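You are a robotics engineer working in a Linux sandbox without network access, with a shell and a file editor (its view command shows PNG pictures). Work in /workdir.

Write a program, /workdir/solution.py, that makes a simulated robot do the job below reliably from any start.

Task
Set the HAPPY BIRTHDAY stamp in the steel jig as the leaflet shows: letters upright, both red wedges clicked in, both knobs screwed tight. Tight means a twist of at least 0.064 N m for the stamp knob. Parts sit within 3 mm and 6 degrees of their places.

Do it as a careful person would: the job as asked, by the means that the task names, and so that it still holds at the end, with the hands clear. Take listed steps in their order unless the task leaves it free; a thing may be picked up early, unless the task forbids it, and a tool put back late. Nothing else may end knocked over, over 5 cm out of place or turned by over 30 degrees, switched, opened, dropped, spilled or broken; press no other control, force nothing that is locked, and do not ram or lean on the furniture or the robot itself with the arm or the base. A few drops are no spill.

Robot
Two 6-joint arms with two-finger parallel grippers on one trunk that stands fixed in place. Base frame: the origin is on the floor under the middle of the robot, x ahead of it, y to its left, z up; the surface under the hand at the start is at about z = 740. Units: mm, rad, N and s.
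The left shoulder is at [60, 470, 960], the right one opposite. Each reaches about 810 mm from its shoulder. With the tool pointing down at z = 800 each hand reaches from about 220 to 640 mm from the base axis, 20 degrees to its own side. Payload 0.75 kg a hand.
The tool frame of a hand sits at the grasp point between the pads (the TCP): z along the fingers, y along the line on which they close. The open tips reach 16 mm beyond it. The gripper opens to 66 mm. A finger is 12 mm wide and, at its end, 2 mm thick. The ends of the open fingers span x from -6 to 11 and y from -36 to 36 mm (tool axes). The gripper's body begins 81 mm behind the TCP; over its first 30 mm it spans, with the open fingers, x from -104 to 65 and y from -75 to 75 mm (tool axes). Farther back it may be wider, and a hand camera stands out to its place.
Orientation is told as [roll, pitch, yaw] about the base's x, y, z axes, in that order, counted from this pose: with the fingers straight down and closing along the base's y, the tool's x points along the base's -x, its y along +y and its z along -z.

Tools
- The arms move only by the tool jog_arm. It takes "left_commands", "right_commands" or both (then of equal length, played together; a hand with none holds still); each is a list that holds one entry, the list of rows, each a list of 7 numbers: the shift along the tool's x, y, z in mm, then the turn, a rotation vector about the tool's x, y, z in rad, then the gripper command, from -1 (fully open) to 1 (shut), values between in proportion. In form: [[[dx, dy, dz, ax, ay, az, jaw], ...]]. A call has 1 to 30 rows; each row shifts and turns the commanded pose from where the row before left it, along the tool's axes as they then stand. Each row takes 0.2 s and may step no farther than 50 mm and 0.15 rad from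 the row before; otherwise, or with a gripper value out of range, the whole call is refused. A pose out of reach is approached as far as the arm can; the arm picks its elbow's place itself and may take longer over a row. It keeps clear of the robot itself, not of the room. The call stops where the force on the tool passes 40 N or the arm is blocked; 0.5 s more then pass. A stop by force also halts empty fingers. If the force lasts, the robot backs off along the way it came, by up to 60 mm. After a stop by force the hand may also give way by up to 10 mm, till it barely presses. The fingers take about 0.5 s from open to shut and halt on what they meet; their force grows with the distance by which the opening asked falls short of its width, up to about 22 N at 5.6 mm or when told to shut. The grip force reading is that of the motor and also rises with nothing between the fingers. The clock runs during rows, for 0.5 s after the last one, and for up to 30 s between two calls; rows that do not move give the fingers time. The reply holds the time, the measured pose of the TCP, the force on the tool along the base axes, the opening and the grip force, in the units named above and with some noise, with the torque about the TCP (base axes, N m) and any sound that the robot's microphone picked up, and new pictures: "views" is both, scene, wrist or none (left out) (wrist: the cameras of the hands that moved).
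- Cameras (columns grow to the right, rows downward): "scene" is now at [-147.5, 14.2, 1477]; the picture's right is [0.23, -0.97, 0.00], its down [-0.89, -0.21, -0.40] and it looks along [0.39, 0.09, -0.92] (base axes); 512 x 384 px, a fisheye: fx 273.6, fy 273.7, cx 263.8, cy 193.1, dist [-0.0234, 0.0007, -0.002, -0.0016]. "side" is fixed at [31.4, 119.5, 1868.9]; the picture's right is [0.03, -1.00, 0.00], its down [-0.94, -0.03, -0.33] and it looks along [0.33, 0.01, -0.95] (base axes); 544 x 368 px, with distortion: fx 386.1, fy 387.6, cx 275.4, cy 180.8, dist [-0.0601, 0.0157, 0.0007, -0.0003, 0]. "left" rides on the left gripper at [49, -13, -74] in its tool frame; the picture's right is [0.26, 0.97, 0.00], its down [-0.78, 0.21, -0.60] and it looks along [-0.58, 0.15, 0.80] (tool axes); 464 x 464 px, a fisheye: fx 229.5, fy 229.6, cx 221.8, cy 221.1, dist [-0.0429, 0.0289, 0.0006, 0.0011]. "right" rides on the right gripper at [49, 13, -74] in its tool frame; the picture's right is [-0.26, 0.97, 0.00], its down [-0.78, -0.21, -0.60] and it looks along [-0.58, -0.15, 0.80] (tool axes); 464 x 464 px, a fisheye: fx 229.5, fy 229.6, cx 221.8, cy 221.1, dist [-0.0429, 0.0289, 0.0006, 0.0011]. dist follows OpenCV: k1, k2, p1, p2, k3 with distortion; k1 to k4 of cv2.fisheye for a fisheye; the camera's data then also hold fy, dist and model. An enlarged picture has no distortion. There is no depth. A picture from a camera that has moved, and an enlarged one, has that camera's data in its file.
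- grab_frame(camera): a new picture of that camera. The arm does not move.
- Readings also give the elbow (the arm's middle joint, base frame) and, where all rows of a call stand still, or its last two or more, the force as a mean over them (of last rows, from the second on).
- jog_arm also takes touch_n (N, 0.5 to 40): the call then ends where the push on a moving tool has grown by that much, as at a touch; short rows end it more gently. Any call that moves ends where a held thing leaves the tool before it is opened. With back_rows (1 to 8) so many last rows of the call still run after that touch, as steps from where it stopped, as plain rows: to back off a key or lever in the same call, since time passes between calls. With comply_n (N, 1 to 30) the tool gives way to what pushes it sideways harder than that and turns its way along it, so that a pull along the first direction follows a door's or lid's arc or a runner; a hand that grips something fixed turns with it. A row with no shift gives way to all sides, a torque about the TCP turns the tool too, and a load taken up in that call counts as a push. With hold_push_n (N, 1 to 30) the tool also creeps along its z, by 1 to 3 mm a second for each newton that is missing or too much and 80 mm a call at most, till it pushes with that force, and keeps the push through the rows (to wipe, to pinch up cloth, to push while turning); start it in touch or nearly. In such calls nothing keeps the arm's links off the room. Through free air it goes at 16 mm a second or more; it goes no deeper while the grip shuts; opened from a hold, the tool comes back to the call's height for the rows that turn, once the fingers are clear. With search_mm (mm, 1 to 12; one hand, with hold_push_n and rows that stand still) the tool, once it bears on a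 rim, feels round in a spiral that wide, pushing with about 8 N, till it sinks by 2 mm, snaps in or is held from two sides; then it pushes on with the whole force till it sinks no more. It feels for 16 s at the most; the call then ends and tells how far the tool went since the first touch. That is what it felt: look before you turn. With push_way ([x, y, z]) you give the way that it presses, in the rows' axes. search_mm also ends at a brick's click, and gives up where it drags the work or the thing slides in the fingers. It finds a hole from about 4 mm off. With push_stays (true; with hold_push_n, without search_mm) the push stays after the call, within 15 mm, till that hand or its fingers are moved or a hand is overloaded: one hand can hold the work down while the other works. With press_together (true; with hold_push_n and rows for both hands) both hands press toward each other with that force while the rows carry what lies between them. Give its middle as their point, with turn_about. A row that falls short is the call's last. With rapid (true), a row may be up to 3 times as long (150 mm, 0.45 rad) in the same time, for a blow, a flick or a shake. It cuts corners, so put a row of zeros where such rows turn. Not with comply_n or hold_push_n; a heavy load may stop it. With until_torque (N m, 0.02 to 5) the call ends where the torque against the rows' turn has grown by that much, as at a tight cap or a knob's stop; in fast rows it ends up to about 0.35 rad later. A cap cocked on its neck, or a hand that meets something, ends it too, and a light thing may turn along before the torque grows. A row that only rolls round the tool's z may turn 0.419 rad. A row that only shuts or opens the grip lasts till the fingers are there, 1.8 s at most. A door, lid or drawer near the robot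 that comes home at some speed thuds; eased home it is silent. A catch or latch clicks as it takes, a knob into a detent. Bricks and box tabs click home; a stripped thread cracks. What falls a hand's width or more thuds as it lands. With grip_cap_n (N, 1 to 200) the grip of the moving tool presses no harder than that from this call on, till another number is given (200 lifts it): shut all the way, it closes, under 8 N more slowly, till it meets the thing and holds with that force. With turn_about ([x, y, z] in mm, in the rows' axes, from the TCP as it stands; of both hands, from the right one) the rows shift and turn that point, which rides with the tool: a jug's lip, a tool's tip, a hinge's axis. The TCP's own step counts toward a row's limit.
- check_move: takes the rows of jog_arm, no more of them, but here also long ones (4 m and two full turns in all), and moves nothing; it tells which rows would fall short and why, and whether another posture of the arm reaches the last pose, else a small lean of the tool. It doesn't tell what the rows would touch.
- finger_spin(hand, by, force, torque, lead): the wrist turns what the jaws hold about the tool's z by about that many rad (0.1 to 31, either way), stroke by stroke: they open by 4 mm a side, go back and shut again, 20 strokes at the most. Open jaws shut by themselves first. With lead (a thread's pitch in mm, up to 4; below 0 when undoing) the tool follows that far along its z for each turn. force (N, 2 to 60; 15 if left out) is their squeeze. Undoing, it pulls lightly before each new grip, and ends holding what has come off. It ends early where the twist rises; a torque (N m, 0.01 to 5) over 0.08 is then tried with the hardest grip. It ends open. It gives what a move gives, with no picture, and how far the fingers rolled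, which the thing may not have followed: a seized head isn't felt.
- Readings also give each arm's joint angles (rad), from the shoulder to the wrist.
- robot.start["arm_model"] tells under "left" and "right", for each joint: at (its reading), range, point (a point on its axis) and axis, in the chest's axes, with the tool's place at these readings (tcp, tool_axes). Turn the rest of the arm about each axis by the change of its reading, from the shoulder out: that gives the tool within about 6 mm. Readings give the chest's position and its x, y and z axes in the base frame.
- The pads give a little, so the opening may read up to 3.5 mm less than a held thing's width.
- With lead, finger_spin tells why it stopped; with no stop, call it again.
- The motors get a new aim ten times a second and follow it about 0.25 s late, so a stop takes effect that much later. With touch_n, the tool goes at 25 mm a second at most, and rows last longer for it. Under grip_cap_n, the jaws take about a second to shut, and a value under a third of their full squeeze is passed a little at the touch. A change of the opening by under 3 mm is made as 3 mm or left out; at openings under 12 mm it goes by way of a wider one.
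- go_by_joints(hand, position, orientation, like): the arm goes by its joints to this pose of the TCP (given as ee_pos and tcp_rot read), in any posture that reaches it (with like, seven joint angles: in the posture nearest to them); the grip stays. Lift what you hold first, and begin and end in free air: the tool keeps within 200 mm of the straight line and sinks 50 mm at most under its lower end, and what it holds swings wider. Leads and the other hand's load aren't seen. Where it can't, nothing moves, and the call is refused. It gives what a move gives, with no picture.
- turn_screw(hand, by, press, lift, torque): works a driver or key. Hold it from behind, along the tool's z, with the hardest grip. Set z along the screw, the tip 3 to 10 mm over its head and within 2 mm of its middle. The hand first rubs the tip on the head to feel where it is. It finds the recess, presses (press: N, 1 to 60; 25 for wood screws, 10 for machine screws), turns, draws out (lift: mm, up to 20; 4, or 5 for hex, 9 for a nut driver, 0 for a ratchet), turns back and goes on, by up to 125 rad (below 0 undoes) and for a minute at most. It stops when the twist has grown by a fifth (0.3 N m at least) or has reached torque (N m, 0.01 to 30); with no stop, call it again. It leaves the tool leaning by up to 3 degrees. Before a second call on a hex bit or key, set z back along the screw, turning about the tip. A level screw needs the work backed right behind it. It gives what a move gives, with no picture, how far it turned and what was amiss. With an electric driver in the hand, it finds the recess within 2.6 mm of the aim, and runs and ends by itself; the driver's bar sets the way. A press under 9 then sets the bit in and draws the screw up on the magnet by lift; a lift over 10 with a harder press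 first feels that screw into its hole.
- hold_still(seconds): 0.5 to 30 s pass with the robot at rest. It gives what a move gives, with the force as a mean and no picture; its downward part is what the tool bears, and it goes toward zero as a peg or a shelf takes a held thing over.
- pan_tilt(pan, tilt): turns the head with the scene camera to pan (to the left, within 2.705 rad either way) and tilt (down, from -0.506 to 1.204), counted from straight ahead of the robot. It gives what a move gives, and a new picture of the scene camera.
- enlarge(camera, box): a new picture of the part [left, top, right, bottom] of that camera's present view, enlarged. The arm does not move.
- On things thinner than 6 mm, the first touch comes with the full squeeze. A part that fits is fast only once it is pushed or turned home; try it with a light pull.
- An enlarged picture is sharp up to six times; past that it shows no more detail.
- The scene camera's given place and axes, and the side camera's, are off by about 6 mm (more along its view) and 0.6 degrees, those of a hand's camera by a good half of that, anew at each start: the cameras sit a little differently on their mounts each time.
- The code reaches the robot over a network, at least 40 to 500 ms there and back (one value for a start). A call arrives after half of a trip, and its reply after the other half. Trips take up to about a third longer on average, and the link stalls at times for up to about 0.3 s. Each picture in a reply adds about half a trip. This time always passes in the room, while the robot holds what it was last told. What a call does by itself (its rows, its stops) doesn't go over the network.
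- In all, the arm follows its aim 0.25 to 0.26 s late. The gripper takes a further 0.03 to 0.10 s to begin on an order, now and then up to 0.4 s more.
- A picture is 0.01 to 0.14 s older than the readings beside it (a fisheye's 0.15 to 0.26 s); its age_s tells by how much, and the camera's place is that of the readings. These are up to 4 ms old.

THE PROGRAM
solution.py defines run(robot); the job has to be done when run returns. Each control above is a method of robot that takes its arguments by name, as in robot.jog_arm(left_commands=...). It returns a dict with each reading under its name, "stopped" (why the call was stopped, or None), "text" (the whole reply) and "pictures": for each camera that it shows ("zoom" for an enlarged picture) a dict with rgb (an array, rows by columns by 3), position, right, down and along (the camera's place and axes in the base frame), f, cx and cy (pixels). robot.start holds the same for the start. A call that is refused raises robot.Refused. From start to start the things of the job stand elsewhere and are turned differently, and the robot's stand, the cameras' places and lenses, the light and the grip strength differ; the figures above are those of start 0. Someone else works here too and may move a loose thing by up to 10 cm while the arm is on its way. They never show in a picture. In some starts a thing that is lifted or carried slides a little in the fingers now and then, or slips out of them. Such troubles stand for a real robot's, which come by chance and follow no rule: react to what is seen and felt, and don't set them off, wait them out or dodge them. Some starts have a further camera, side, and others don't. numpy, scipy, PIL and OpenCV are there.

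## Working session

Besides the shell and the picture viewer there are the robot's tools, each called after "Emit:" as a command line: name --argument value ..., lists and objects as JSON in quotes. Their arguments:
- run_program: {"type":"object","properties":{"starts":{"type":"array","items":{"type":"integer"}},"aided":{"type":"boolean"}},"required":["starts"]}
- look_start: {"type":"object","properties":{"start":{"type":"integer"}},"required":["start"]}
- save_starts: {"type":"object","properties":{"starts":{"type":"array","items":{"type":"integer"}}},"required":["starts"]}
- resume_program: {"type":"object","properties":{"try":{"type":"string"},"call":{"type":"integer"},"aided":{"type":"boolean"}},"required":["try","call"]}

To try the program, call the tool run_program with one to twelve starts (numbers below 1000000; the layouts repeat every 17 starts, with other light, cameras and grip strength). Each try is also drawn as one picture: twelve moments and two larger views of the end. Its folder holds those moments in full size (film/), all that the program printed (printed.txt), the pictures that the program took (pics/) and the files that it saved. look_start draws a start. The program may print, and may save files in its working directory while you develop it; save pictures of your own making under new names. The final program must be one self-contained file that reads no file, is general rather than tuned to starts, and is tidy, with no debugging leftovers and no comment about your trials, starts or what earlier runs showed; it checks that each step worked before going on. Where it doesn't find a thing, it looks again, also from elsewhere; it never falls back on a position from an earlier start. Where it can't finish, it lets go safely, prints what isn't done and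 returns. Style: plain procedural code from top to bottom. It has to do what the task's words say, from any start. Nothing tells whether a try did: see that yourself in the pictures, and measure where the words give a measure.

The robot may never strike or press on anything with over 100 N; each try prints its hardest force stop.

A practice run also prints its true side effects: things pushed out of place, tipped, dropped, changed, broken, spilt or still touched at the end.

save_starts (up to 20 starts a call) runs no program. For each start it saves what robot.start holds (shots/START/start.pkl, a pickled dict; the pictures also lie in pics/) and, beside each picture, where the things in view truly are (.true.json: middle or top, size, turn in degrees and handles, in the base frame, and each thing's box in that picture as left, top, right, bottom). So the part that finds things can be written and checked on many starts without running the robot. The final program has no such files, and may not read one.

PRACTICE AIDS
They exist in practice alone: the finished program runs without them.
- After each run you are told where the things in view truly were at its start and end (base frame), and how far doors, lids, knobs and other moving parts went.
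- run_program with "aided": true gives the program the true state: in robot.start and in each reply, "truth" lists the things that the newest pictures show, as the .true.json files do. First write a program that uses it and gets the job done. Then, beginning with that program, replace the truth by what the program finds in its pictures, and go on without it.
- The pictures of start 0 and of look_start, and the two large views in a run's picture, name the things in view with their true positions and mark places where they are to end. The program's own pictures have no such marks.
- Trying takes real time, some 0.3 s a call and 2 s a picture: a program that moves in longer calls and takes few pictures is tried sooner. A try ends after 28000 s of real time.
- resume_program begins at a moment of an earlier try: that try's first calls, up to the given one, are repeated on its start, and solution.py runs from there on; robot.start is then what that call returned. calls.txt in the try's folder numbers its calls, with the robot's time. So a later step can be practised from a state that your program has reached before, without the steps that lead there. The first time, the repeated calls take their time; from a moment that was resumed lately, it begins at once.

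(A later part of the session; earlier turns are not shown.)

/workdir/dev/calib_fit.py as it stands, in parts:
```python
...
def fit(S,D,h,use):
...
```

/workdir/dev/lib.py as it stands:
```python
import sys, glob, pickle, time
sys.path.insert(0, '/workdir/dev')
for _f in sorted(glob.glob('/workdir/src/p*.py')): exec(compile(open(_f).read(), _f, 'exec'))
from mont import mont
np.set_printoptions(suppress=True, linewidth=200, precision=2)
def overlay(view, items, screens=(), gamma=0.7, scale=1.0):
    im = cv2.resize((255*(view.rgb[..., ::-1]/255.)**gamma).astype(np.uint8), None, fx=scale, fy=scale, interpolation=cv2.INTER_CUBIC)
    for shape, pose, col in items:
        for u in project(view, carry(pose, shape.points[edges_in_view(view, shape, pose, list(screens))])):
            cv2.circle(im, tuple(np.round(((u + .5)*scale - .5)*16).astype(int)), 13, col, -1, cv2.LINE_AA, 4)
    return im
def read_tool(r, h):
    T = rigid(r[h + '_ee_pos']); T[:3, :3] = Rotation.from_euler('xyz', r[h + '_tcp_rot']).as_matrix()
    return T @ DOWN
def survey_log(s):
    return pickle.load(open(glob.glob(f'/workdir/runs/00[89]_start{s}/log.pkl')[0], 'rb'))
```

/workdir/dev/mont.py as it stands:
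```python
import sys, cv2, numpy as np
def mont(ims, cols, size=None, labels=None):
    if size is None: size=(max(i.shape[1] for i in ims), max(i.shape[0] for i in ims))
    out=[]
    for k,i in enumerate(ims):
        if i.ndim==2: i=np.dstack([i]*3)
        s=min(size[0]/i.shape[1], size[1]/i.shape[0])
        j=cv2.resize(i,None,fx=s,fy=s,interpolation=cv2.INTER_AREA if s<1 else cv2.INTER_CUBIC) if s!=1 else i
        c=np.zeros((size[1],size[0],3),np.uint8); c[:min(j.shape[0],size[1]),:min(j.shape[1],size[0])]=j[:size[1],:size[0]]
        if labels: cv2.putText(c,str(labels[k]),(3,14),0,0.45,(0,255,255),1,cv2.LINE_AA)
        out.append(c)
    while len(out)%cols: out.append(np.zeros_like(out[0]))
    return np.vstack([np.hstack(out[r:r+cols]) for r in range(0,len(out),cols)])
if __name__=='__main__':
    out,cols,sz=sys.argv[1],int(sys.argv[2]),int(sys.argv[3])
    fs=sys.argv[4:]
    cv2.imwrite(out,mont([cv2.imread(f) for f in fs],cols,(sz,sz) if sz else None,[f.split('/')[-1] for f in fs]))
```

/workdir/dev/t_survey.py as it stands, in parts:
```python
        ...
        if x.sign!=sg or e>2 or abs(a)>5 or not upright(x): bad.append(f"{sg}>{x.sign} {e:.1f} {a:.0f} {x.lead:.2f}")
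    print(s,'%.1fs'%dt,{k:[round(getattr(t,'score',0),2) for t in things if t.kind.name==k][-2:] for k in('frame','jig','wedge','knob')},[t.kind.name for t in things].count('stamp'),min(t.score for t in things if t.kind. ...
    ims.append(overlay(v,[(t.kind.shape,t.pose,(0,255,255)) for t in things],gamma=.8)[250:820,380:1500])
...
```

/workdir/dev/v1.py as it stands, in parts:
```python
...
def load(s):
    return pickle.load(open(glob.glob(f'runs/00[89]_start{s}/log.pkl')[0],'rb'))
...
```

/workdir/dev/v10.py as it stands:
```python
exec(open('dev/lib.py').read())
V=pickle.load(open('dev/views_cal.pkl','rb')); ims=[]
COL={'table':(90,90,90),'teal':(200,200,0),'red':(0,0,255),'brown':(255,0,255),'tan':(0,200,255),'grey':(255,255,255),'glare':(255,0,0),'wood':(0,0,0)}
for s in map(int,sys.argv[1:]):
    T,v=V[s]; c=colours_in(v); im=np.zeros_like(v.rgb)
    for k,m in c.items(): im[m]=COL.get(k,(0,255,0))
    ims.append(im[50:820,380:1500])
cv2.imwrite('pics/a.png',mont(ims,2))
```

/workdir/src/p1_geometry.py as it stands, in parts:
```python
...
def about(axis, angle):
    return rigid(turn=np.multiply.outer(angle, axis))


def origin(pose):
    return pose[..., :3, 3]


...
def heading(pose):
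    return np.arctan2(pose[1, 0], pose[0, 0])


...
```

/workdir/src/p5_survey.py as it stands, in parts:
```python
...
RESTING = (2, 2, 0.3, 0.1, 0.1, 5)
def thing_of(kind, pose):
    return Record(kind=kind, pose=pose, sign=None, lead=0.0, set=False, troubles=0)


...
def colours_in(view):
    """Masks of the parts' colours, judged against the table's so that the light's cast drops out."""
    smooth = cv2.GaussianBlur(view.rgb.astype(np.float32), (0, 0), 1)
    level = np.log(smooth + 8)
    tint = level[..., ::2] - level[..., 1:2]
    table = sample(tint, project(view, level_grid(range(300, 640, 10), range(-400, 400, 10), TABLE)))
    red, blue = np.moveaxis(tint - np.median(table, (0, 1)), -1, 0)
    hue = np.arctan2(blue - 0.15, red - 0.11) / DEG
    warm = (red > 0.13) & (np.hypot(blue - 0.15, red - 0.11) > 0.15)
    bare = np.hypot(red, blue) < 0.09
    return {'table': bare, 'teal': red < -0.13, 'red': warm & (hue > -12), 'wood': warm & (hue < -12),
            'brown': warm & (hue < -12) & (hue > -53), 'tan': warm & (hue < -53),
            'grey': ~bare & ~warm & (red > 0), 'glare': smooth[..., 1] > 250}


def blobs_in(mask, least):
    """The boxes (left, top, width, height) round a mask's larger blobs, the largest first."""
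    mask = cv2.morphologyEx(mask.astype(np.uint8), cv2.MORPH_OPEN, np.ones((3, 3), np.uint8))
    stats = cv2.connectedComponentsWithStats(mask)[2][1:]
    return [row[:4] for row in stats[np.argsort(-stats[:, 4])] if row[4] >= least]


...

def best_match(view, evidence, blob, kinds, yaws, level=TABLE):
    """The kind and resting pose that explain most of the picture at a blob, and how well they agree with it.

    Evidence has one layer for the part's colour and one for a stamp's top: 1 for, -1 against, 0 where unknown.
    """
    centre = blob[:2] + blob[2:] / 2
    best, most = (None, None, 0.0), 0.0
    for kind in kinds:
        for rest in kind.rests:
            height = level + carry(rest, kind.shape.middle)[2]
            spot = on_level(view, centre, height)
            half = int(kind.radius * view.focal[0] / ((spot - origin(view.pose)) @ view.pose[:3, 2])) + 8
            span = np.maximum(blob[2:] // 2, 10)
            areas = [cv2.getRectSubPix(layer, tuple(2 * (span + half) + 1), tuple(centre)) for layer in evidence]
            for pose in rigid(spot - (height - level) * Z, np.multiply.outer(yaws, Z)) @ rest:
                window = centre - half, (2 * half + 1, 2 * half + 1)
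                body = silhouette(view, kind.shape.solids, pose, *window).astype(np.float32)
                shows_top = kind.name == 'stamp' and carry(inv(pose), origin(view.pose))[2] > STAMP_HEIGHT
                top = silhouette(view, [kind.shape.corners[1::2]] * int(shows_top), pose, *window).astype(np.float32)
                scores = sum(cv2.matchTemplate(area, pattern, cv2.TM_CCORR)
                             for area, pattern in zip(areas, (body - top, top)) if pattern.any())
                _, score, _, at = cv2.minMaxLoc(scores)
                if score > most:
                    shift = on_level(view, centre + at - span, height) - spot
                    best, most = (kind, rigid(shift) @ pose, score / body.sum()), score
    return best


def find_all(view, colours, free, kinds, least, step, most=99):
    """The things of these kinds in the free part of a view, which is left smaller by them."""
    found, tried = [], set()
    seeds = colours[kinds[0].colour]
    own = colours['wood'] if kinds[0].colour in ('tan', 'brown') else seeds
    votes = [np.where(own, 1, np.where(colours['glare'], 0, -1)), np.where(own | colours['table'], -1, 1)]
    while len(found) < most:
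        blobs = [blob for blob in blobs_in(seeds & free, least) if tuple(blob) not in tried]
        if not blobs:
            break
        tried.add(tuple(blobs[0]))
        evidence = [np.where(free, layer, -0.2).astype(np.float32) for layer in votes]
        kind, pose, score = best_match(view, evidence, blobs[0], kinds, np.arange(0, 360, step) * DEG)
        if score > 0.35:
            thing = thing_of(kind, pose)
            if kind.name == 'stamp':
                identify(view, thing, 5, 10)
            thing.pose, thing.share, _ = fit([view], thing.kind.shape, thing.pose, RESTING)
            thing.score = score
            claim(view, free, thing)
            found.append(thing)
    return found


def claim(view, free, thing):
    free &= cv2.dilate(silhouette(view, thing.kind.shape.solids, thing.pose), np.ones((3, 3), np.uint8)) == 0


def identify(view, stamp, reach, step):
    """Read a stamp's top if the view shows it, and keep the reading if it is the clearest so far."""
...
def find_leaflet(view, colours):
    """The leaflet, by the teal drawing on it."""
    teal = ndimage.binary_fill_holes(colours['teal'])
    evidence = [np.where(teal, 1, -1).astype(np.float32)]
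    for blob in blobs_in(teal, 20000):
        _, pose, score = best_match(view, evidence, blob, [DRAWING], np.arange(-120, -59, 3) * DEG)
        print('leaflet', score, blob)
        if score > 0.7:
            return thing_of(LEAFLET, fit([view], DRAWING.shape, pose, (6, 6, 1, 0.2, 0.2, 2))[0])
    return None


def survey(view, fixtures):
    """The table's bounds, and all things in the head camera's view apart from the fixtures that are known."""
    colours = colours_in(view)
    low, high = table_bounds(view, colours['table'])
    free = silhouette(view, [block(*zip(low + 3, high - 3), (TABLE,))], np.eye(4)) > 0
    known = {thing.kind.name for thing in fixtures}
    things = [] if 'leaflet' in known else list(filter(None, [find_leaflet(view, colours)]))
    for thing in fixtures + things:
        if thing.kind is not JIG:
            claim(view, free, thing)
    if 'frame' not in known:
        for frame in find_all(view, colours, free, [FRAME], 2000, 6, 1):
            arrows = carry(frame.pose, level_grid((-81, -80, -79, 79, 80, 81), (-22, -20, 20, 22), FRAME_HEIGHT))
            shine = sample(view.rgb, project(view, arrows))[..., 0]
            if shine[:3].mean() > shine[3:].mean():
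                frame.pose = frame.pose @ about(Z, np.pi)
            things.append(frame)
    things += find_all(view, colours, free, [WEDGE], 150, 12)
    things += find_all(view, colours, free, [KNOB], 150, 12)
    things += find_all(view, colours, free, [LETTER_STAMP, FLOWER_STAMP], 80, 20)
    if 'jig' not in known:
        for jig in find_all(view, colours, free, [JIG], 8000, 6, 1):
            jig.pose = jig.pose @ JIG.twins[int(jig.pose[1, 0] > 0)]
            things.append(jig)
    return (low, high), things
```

View /workdir/pics/a.png

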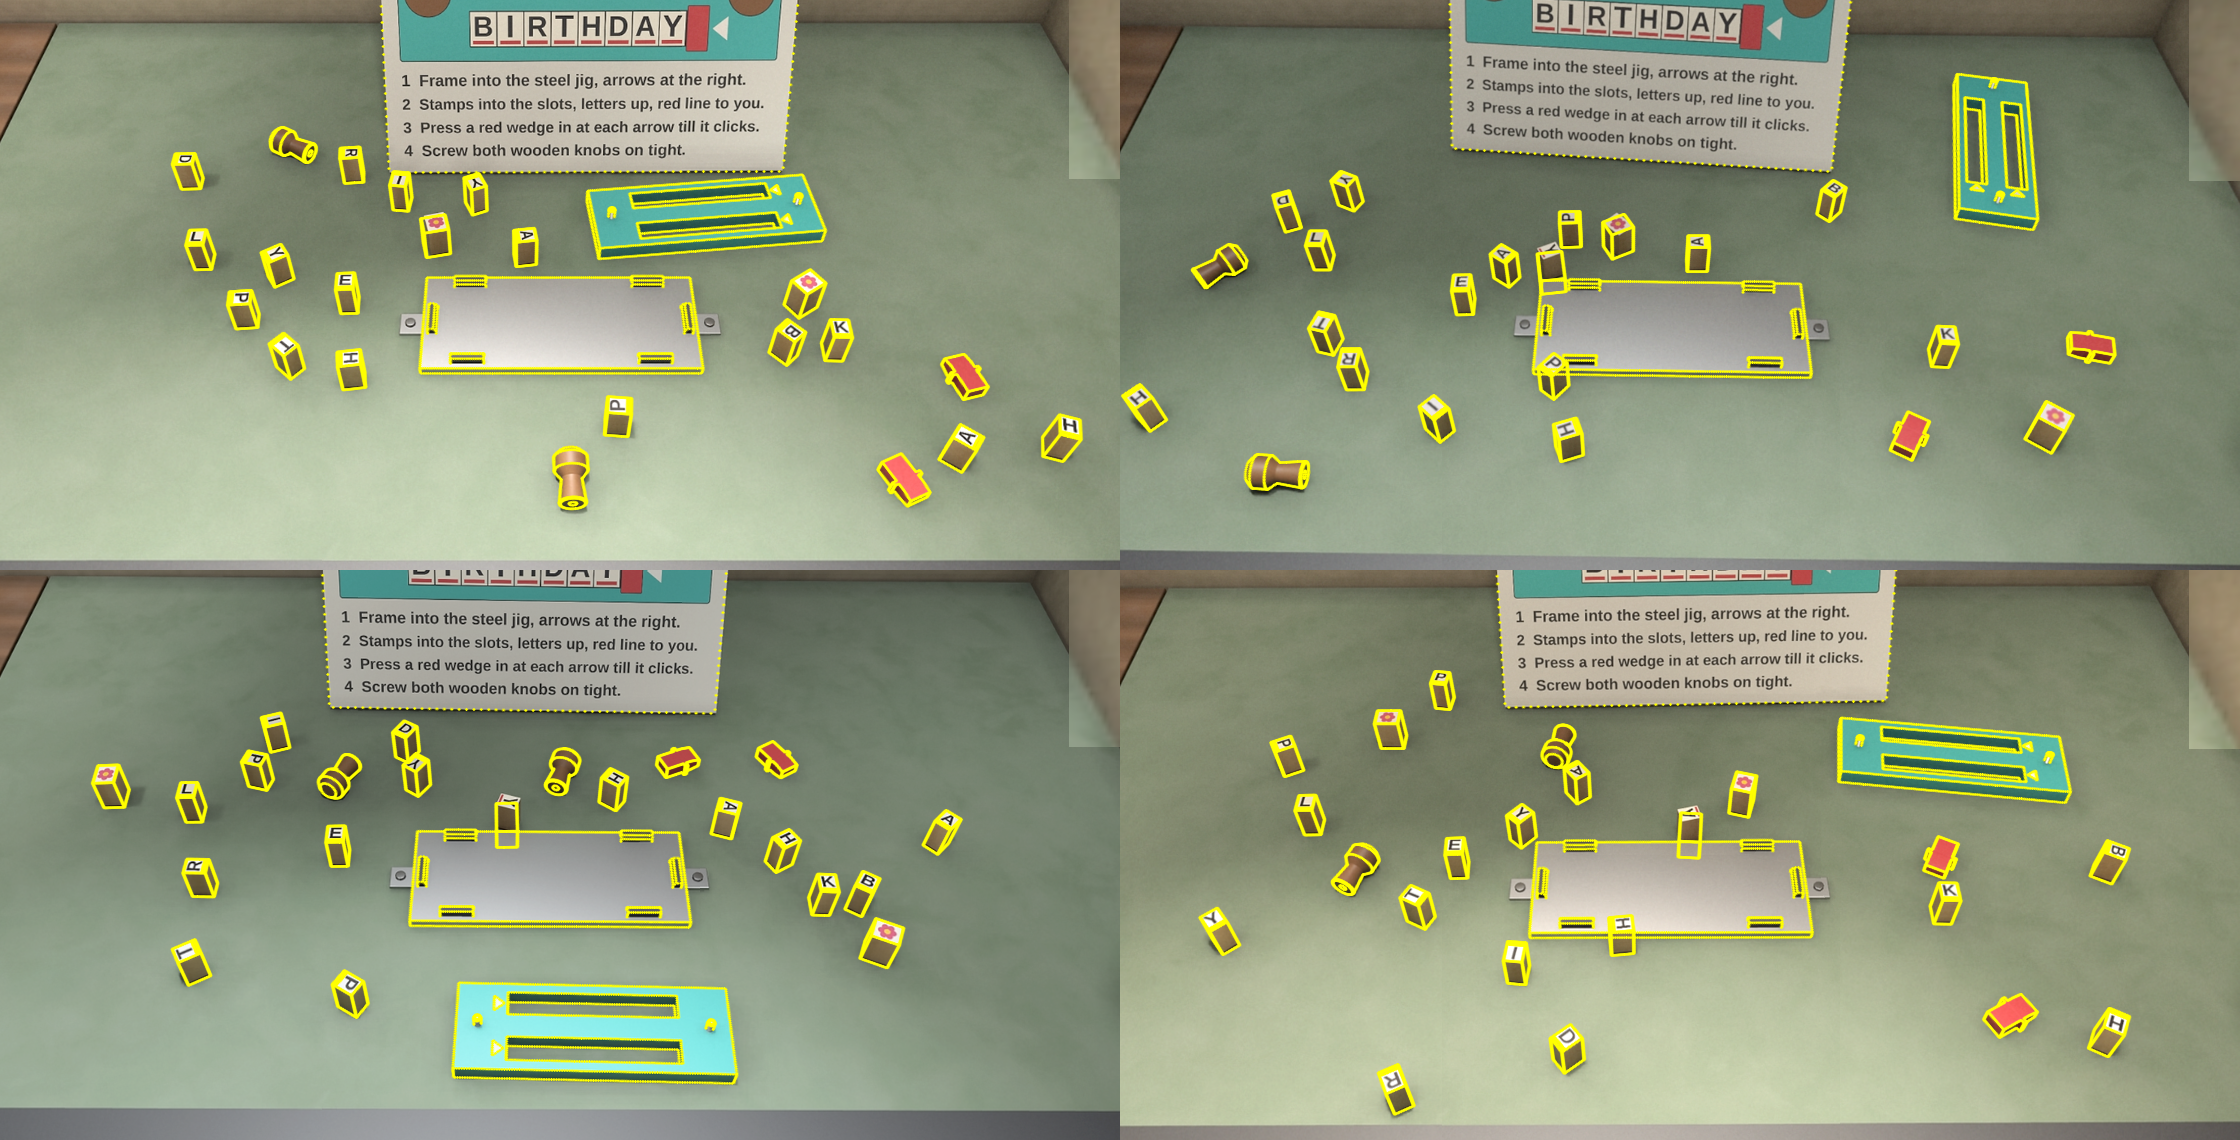

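```bash
cd /workdir && python3 - <<'E'
s=open('src/p5_survey.py').read()
s=s.replace("def best_match(view, evidence, blob, kinds, yaws, level=TABLE):","def best_match(view, evidence, blob, kinds, yaws, rests=None, level=TABLE):")
s=s.replace("        for rest in kind.rests:\n            height","        for rest in kind.rests[:rests]:\n            height")
a=s.index("def find_all"); b=s.index("def claim")
s=s[:a]+'''def find_all(view, colours, free, kinds, least, step, most=99, legible=False):
    """The things of these kinds in the free part of a view, which is left smaller by them.

    With legible, only stamps that stand and can be read are taken.
    """
    found, tried = [], set()
    seeds = colours[kinds[0].colour]
    own = colours['wood'] if kinds[0].colour in ('tan', 'brown') else seeds
    votes = [np.where(own, 1, np.where(colours['glare'], 0, -1)), np.where(own | colours['table'], -1, 1)]
    while len(found) < most:
        blobs = [blob for blob in blobs_in(seeds & free, least) if tuple(blob) not in tried]
        if not blobs:
            break
        tried.add(tuple(blobs[0]))
        evidence = [np.where(free, layer, -0.2).astype(np.float32) for layer in votes]
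        kind, pose, score = best_match(view, evidence, blobs[0], kinds, np.arange(0, 360, step) * DEG, legible or None)
        thing = thing_of(kind, pose)
        if score > 0.35 and (kind.name == 'stamp' and identify(view, thing, 5, 10) or not legible):
            turns = range(0, 180, 30) if thing.sign == FLOWER else (0,)
            fits = [fit([view], thing.kind.shape, thing.pose @ about(Z, turn * DEG), RESTING) for turn in turns]
            thing.pose, thing.share, _ = max(fits, key=lambda result: result[1])
            thing.score = score
            claim(view, free, thing)
            found.append(thing)
    return found


'''+s[b:]
s=s.replace("teal = ndimage.binary_fill_holes(colours['teal'])","teal = ndimage.binary_fill_holes(ndimage.binary_closing(colours['teal'], iterations=12))")
s=s.replace("        print('leaflet', score, blob)\n","")
s=s.replace("""    things += find_all(view, colours, free, [LETTER_STAMP, FLOWER_STAMP], 80, 20)
""","""    for legible in (True, False):
        things += find_all(view, colours, free, [LETTER_STAMP, FLOWER_STAMP], 80, 20, legible=legible)
""")
s=s.replace("'red': warm & (hue > -12), 'wood': warm & (hue < -12),","'red': warm & (hue > -18), 'wood': warm & (hue < -18),").replace("(hue < -12) & (hue > -53)","(hue < -18) & (hue > -53)")
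s=s.replace("""    if 'jig' not in known:
""","""    if 'jig' not in known:
        free &= ~ndimage.binary_fill_holes(colours['glare'] & colours['table'])
""") if 0 else s
open('src/p5_survey.py','w').write(s)
s=open('dev/t_survey.py').read()
s=s.replace("round(getattr(t,'score',0),2)","'%.2f/%.2f'%(t.score,t.share)").replace("[(origin(t.pose)[:2].round(),round(heading(t.pose)/DEG,1)) for t in things if t.kind is JIG]","[origin(t.pose)[:2].round() for t in things if t.kind in (JIG,LEAFLET)]").replace("{k:[","*[' '.join([").replace("[-2:] for k in('frame','jig','wedge','knob')}",")+' |' for k in('frame','jig','wedge','knob')]").replace("t.kind in (JIG,LEAFLET)","t.kind.name in ('jig','leaflet')")
open('dev/t_survey.py','w').write(s)
E
python3 dev/t_survey.py; python3 dev/v10.py 25 23 28 18
```

```text
17 5.9s 0.94/0.90 | 0.89/0.72 | 0.79/0.81 0.80/0.82 | 0.86/0.75 0.89/0.61 | 18 0.66 [0.4  1.84] [] [array([657., -66.]), array([452., -33.])]
18 5.7s 0.88/0.79 | 0.89/0.70 | 0.80/0.84 0.77/0.93 | 0.79/0.50 0.89/0.59 | 18 0.56 [0.44 1.91] ['None>None 2.2 0 0.00'] [array([687.,  -0.]), array([452., -33.])]
19 5.7s 0.91/0.96 | 0.90/0.76 | 0.80/0.84 0.77/0.82 | 0.89/0.62 0.86/0.79 | 18 0.62 [0.35 1.39] [] [array([685.,  -8.]), array([452., -33.])]
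20 5.5s 0.93/0.86 | 0.88/0.73 | 0.73/0.88 0.81/0.94 | 0.86/0.57 0.91/0.68 | 18 0.53 [0.44 1.94] [] [array([709., -69.]), array([451., -33.])]
21 5.6s 0.85/0.95 | 0.91/0.69 | 0.77/0.81 0.72/0.90 | 0.84/0.70 0.87/0.68 | 18 0.67 [0.4  1.99] [] [array([698., -63.]), array([452., -83.])]
22 5.6s 0.90/0.94 | 0.90/0.75 | 0.77/0.87 0.69/0.74 | 0.85/0.52 0.89/0.79 | 18 0.57 [0.27 1.47] [] [array([ 674., -168.]), array([451., -33.])]
23 5.8s 0.93/0.77 | 0.90/0.76 | 0.82/0.94 0.60/0.85 | 0.87/0.59 0.86/0.70 | 18 0.61 [0.4  1.77] ['*>None 0.4 -1 0.00'] [array([673., -10.]), array([451., -33.])]
24 5.7s 0.92/0.93 | 0.89/0.72 | 0.70/0.79 0.71/0.90 | 0.89/0.64 0.91/0.74 | 18 0.57 [0.5 1.4] [] [array([704.,  53.]), array([501., -33.])]
25 5.7s 0.91/0.73 | 0.85/0.15 | 0.42/0.54 0.69/0.75 | 0.85/0.79 0.85/0.59 | 18 0.54 [0.34 2.13] ['Y>Y 2.3 6 0.22'] [array([682., -81.]), array([274., -26.])]
26 5.6s 0.90/0.90 | 1.00/0.31 | 0.77/0.78 0.73/0.92 | 0.88/0.69 0.85/0.73 | 18 0.51 [0.26 1.89] [] [array([867., -94.])]
27 6.0s 0.95/0.90 | 1.00/0.30 | 0.76/0.80 0.80/0.86 0.79/0.48 | 0.87/0.77 0.87/0.71 | 18 0.52 [0.52 1.54] ['P>None 2.8 120 0.00'] [array([753., -72.])]
28 5.9s 0.91/0.86 | 0.88/0.73 | 0.67/0.84 0.75/0.90 | 0.83/0.53 0.86/0.70 | 18 0.54 [0.46 1.9 ] ['*>* 2.0 -8 0.50'] [array([690., -58.]), array([501., -83.])]
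29 5.9s 0.81/0.86 | 0.90/0.71 | 0.75/0.83 0.78/0.93 | 0.84/0.51 0.85/0.53 | 18 0.54 [0.43 1.91] [] [array([695.,  44.]), array([452., -33.])]
30 5.9s 0.92/0.95 | 1.00/0.36 | 0.84/0.95 0.79/0.92 | 0.87/0.58 0.91/0.70 | 18 0.69 [0.36 1.74] [] [array([822., 153.])]
31 5.9s 0.91/0.93 | 0.89/0.74 | 0.77/0.85 0.69/0.87 | 0.86/0.68 0.88/0.56 | 18 0.65 [0.32 1.66] [] [array([655., -27.]), array([451., -33.])]
32 5.7s 0.91/0.85 | 0.89/0.73 | 0.82/0.91 0.79/0.84 | 0.89/0.65 0.88/0.72 | 18 0.7 [0.33 1.59] [] [array([672., -66.]), array([452., -33.])]
33 5.7s 0.91/0.92 | 1.00/0.31 | 0.78/0.87 0.74/0.90 | 0.87/0.53 0.84/0.74 | 18 0.61 [0.36 2.03] [] [array([832.,  11.])]
```

View /workdir/pics/a.png

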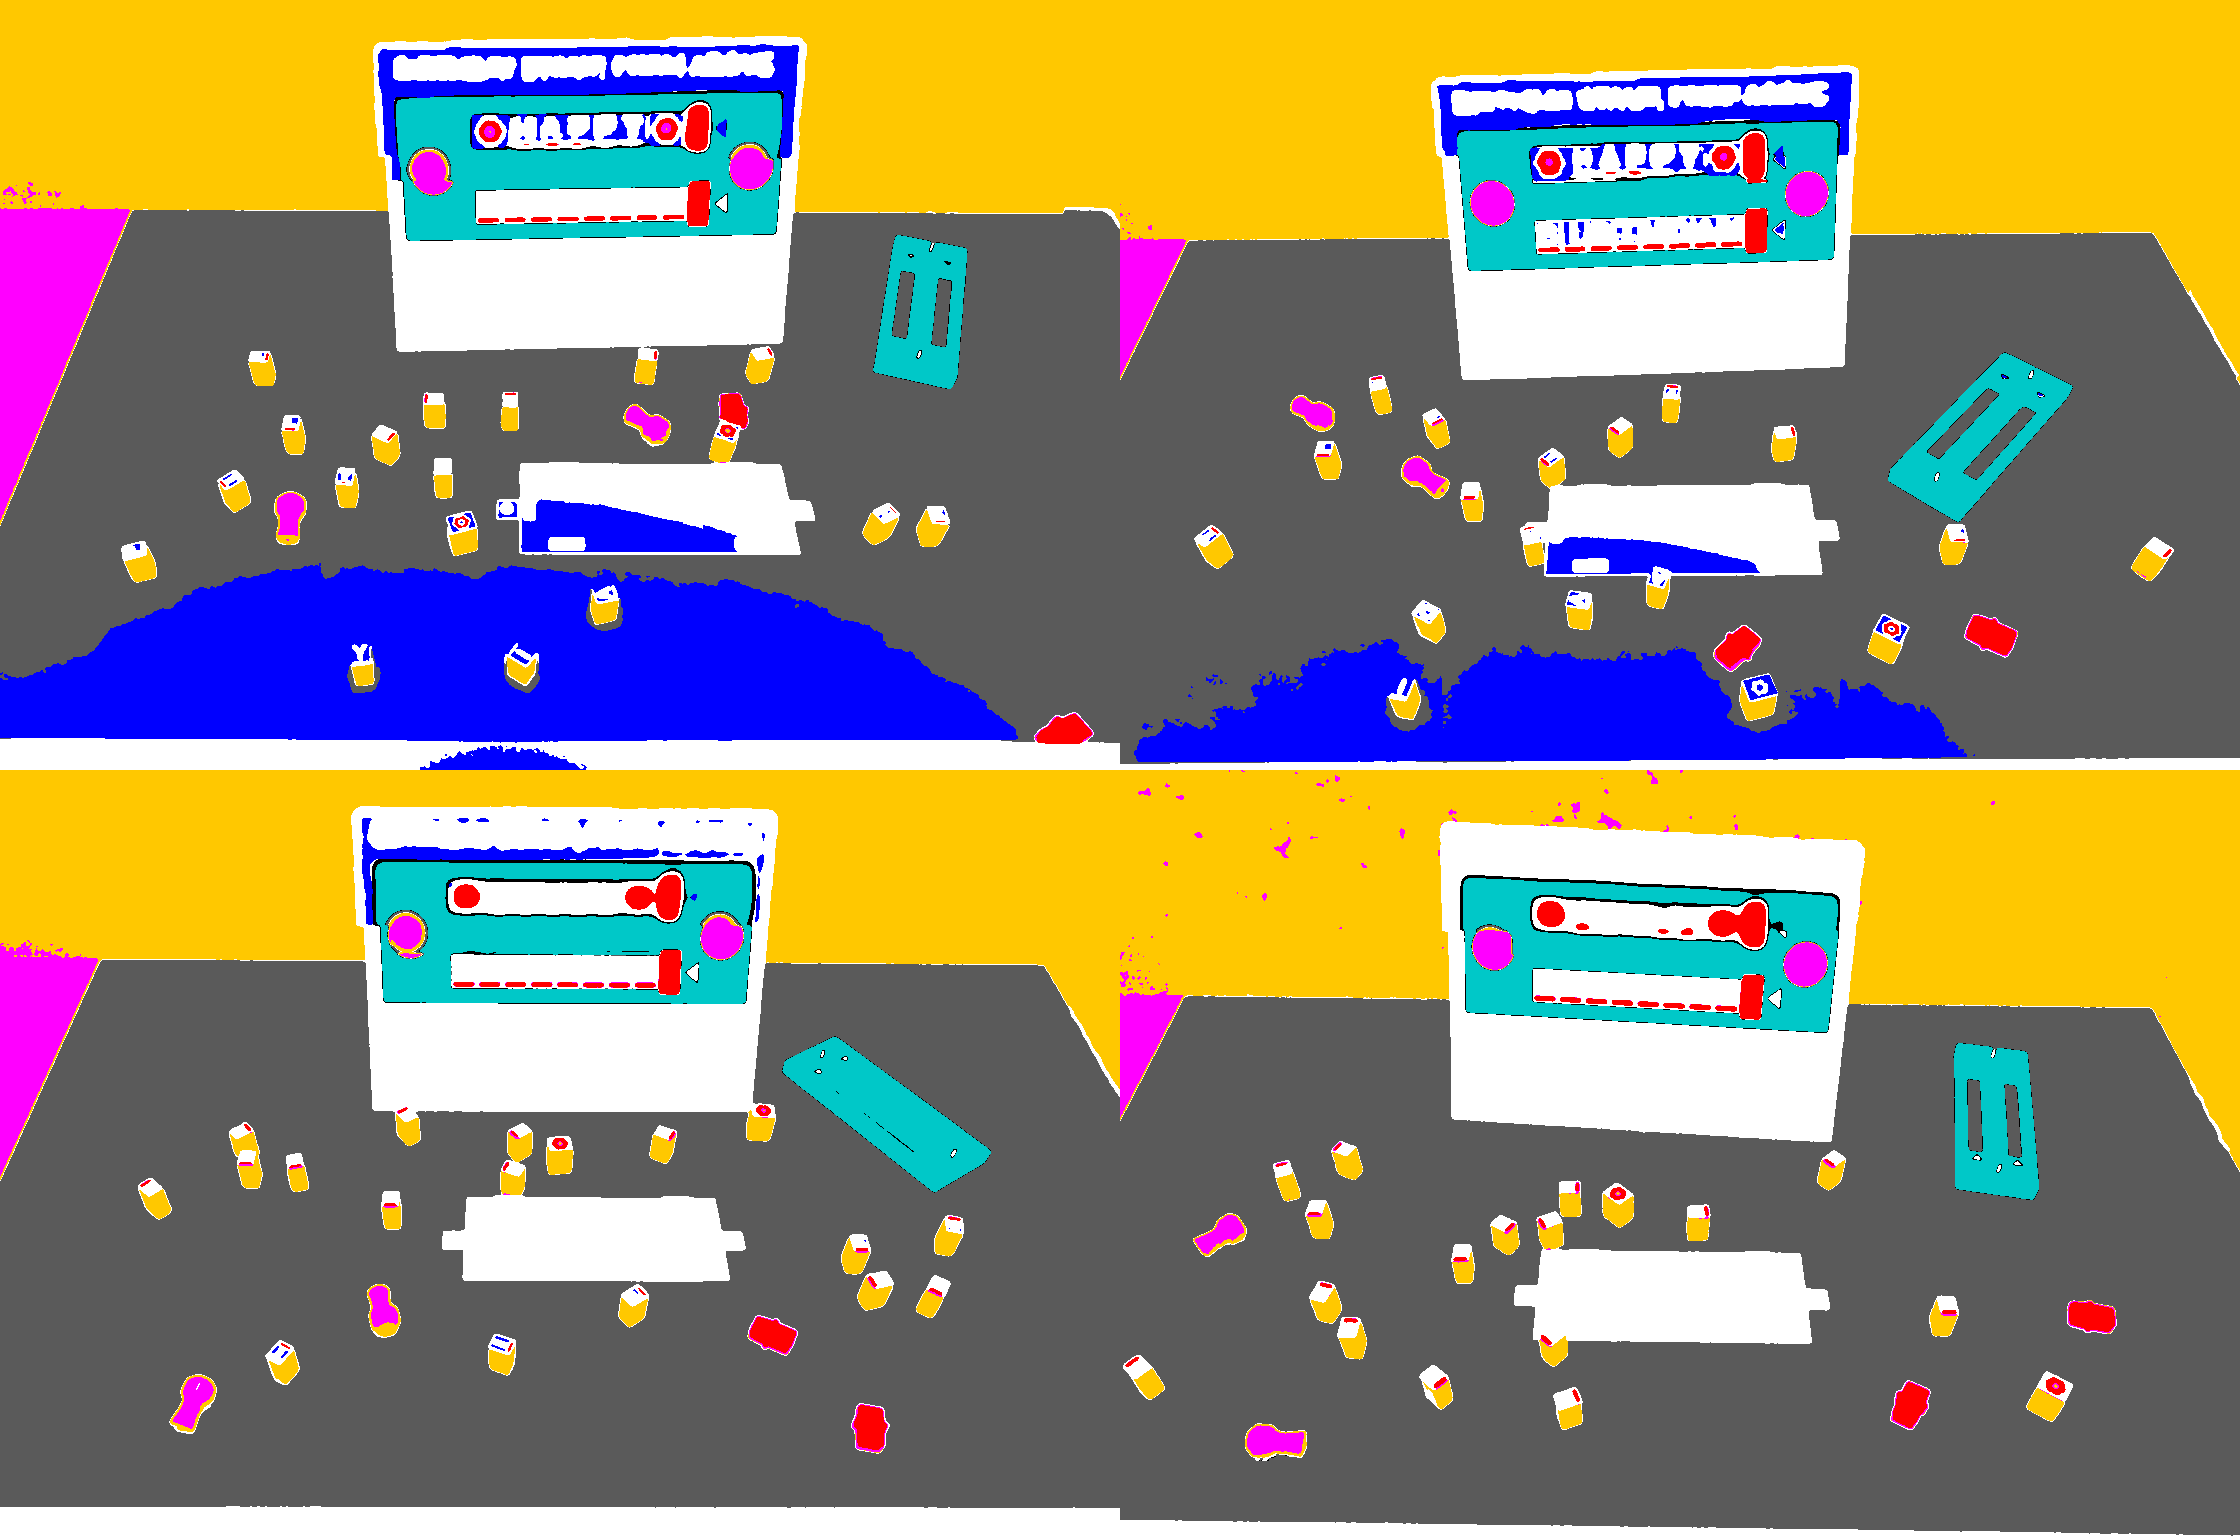

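```bash
cd /workdir && sed -i "s/'grey': ~bare & ~warm & (red > 0), 'glare': smooth\[..., 1\] > 250}/'grey': ~bare \& ~warm \& ~glare \& (red > 0), 'glare': glare}/; s/    bare = np.hypot(red, blue) < 0.09/    bare, glare = np.hypot(red, blue) < 0.09, smooth[..., 1] > 245/" src/p5_survey.py && cat > dev/v11.py <<'E'
exec(open('dev/lib.py').read())
V=pickle.load(open('dev/views_cal.pkl','rb')); ims=[]
for s in (26,27,30,17):
    T,view=V[s]; colours=colours_in(view)
    teal = ndimage.binary_fill_holes(ndimage.binary_closing(colours['teal'], iterations=12))
    evidence = [np.where(teal, 1, -1).astype(np.float32)]
    for blob in blobs_in(teal, 20000):
        _, pose, score = best_match(view, evidence, blob, [DRAWING], np.arange(-120, -59, 3) * DEG)
        print(s,blob,score,origin(pose),heading(pose)/DEG)
        ims.append(overlay(view,[(DRAWING.shape,pose,(0,0,255))])[50:500,600:1250]); ims.append(np.dstack([teal*255]*3).astype(np.uint8)[50:500,600:1250])
cv2.imwrite('pics/a.png',mont(ims,4,))
E
python3 dev/v11.py
```

```text
26 [717 111 369 154] 0.48556378 [740.12 -10.5  740.  ] -84.0
27 [736 168 386 144] 0.64731157 [666.   -33.01 740.  ] -89.99999999999999
30 [659 144 379 146] 0.61593795 [702.06  62.9  740.  ] -92.99999999999999
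17 [771 167 394 145] 0.9844186 [660.75 -65.85 740.  ] -89.99999999999999
```

View /workdir/pics/a.png

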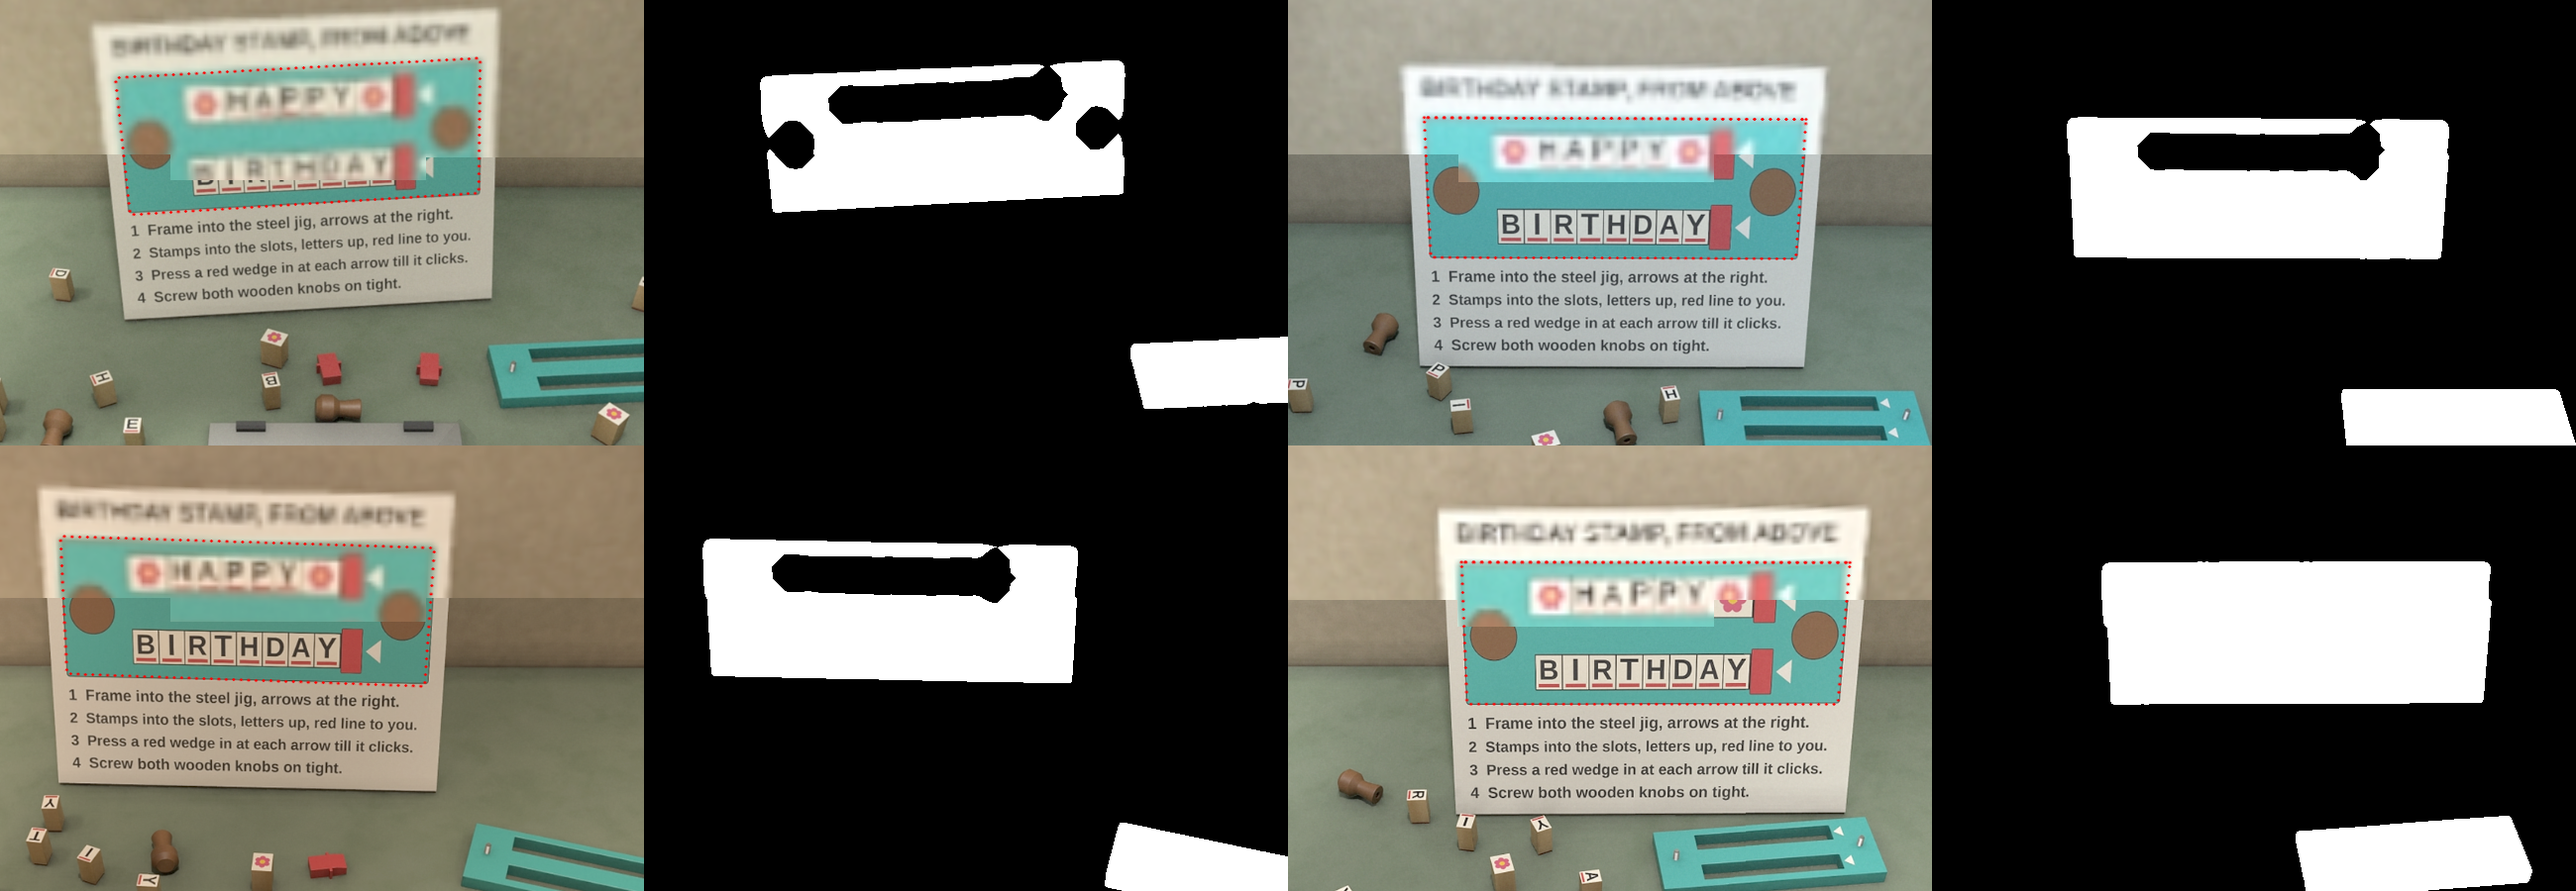

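```bash
cd /workdir && python3 - <<'E'
s=open('src/p5_survey.py').read()
s=s.replace("""    teal = ndimage.binary_fill_holes(ndimage.binary_closing(colours['teal'], iterations=12))
""","""    teal = ndimage.minimum_filter(ndimage.binary_fill_holes(ndimage.maximum_filter(colours['teal'], 15)), 15)
""")
open('src/p5_survey.py','w').write(s)
E
python3 dev/t_survey.py | cut -c1-200
```

```text
17 5.9s 0.94/0.90 | 0.89/0.72 | 0.79/0.81 0.80/0.82 | 0.86/0.75 0.89/0.61 | 18 0.66 [0.4  1.84] [] [array([657., -66.]), array([452., -33.])]
18 6.0s 0.88/0.79 | 0.89/0.70 | 0.80/0.84 0.77/0.93 | 0.79/0.50 0.89/0.59 | 18 0.56 [0.44 1.91] ['None>None 2.2 0 0.00'] [array([687.,  -0.]), array([452., -33.])]
19 5.8s 0.92/0.96 | 0.90/0.76 | 0.80/0.84 0.77/0.82 | 0.89/0.62 0.86/0.79 | 18 0.62 [0.35 1.39] [] [array([685.,  -8.]), array([452., -33.])]
20 5.7s 0.93/0.86 | 0.88/0.73 | 0.73/0.88 0.81/0.94 | 0.86/0.57 0.91/0.68 | 18 0.53 [0.44 1.94] [] [array([709., -69.]), array([451., -33.])]
21 5.8s 0.85/0.95 | 0.91/0.69 | 0.77/0.81 0.72/0.90 | 0.84/0.70 0.87/0.68 | 18 0.67 [0.4  1.99] [] [array([698., -63.]), array([452., -83.])]
22 5.7s 0.90/0.94 | 0.90/0.75 | 0.77/0.87 0.69/0.74 | 0.85/0.52 0.89/0.79 | 18 0.57 [0.27 1.47] [] [array([ 674., -168.]), array([451., -33.])]
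23 5.9s 0.93/0.77 | 0.67/0.77 | 0.82/0.94 0.60/0.85 | 0.87/0.59 0.86/0.70 | 18 0.62 [0.4  1.77] ['*>None 0.4 -1 0.00'] [array([673., -10.]), array([451., -33.])]
24 5.8s 0.92/0.93 | 0.89/0.72 | 0.70/0.79 0.71/0.90 | 0.89/0.64 0.91/0.74 | 18 0.57 [0.5 1.4] [] [array([704.,  53.]), array([501., -33.])]
25 6.0s 0.91/0.73 | 0.58/0.85 | 0.42/0.54 0.70/0.75 | 0.85/0.79 0.85/0.59 | 18 0.56 [0.34 2.13] ['Y>Y 2.3 6 0.22'] [array([682., -81.]), array([ 452., -133.])]
26 5.8s 0.90/0.90 | 0.91/0.73 | 0.77/0.78 0.73/0.92 | 0.88/0.69 0.85/0.73 | 18 0.51 [0.26 1.89] [] [array([738.,  -8.]), array([502., -33.])]
27 5.7s 0.95/0.90 | 0.89/0.74 | 0.76/0.80 0.80/0.86 | 0.87/0.77 0.87/0.71 | 18 0.52 [0.52 1.47] [] [array([661., -33.]), array([451., -33.])]
28 5.4s 0.91/0.86 | 0.88/0.73 | 0.67/0.84 0.75/0.90 | 0.83/0.53 0.86/0.70 | 18 0.54 [0.46 1.9 ] ['*>* 2.0 -8 0.50'] [array([690., -58.]), array([501., -83.])]
29 5.5s 0.81/0.86 | 0.90/0.71 | 0.75/0.83 0.78/0.93 | 0.84/0.51 0.85/0.53 | 18 0.54 [0.43 1.91] [] [array([695.,  44.]), array([452., -33.])]
30 5.8s 0.92/0.95 | 0.90/0.68 | 0.84/0.95 0.79/0.92 | 0.87/0.58 0.91/0.70 | 18 0.69 [0.36 1.74] [] [array([697.,  59.]), array([452., -33.])]
31 5.8s 0.91/0.93 | 0.89/0.74 | 0.77/0.85 0.69/0.87 | 0.86/0.68 0.88/0.56 | 18 0.65 [0.32 1.66] [] [array([655., -27.]), array([451., -33.])]
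32 5.6s 0.91/0.85 | 0.89/0.73 | 0.82/0.91 0.79/0.84 | 0.89/0.65 0.88/0.72 | 18 0.7 [0.33 1.59] [] [array([672., -66.]), array([452., -33.])]
33 5.7s 0.91/0.92 | 0.89/0.52 | 0.78/0.87 0.74/0.90 | 0.87/0.53 0.84/0.74 | 18 0.61 [0.36 2.03] [] [array([742., -31.]), array([507., -83.])]
```

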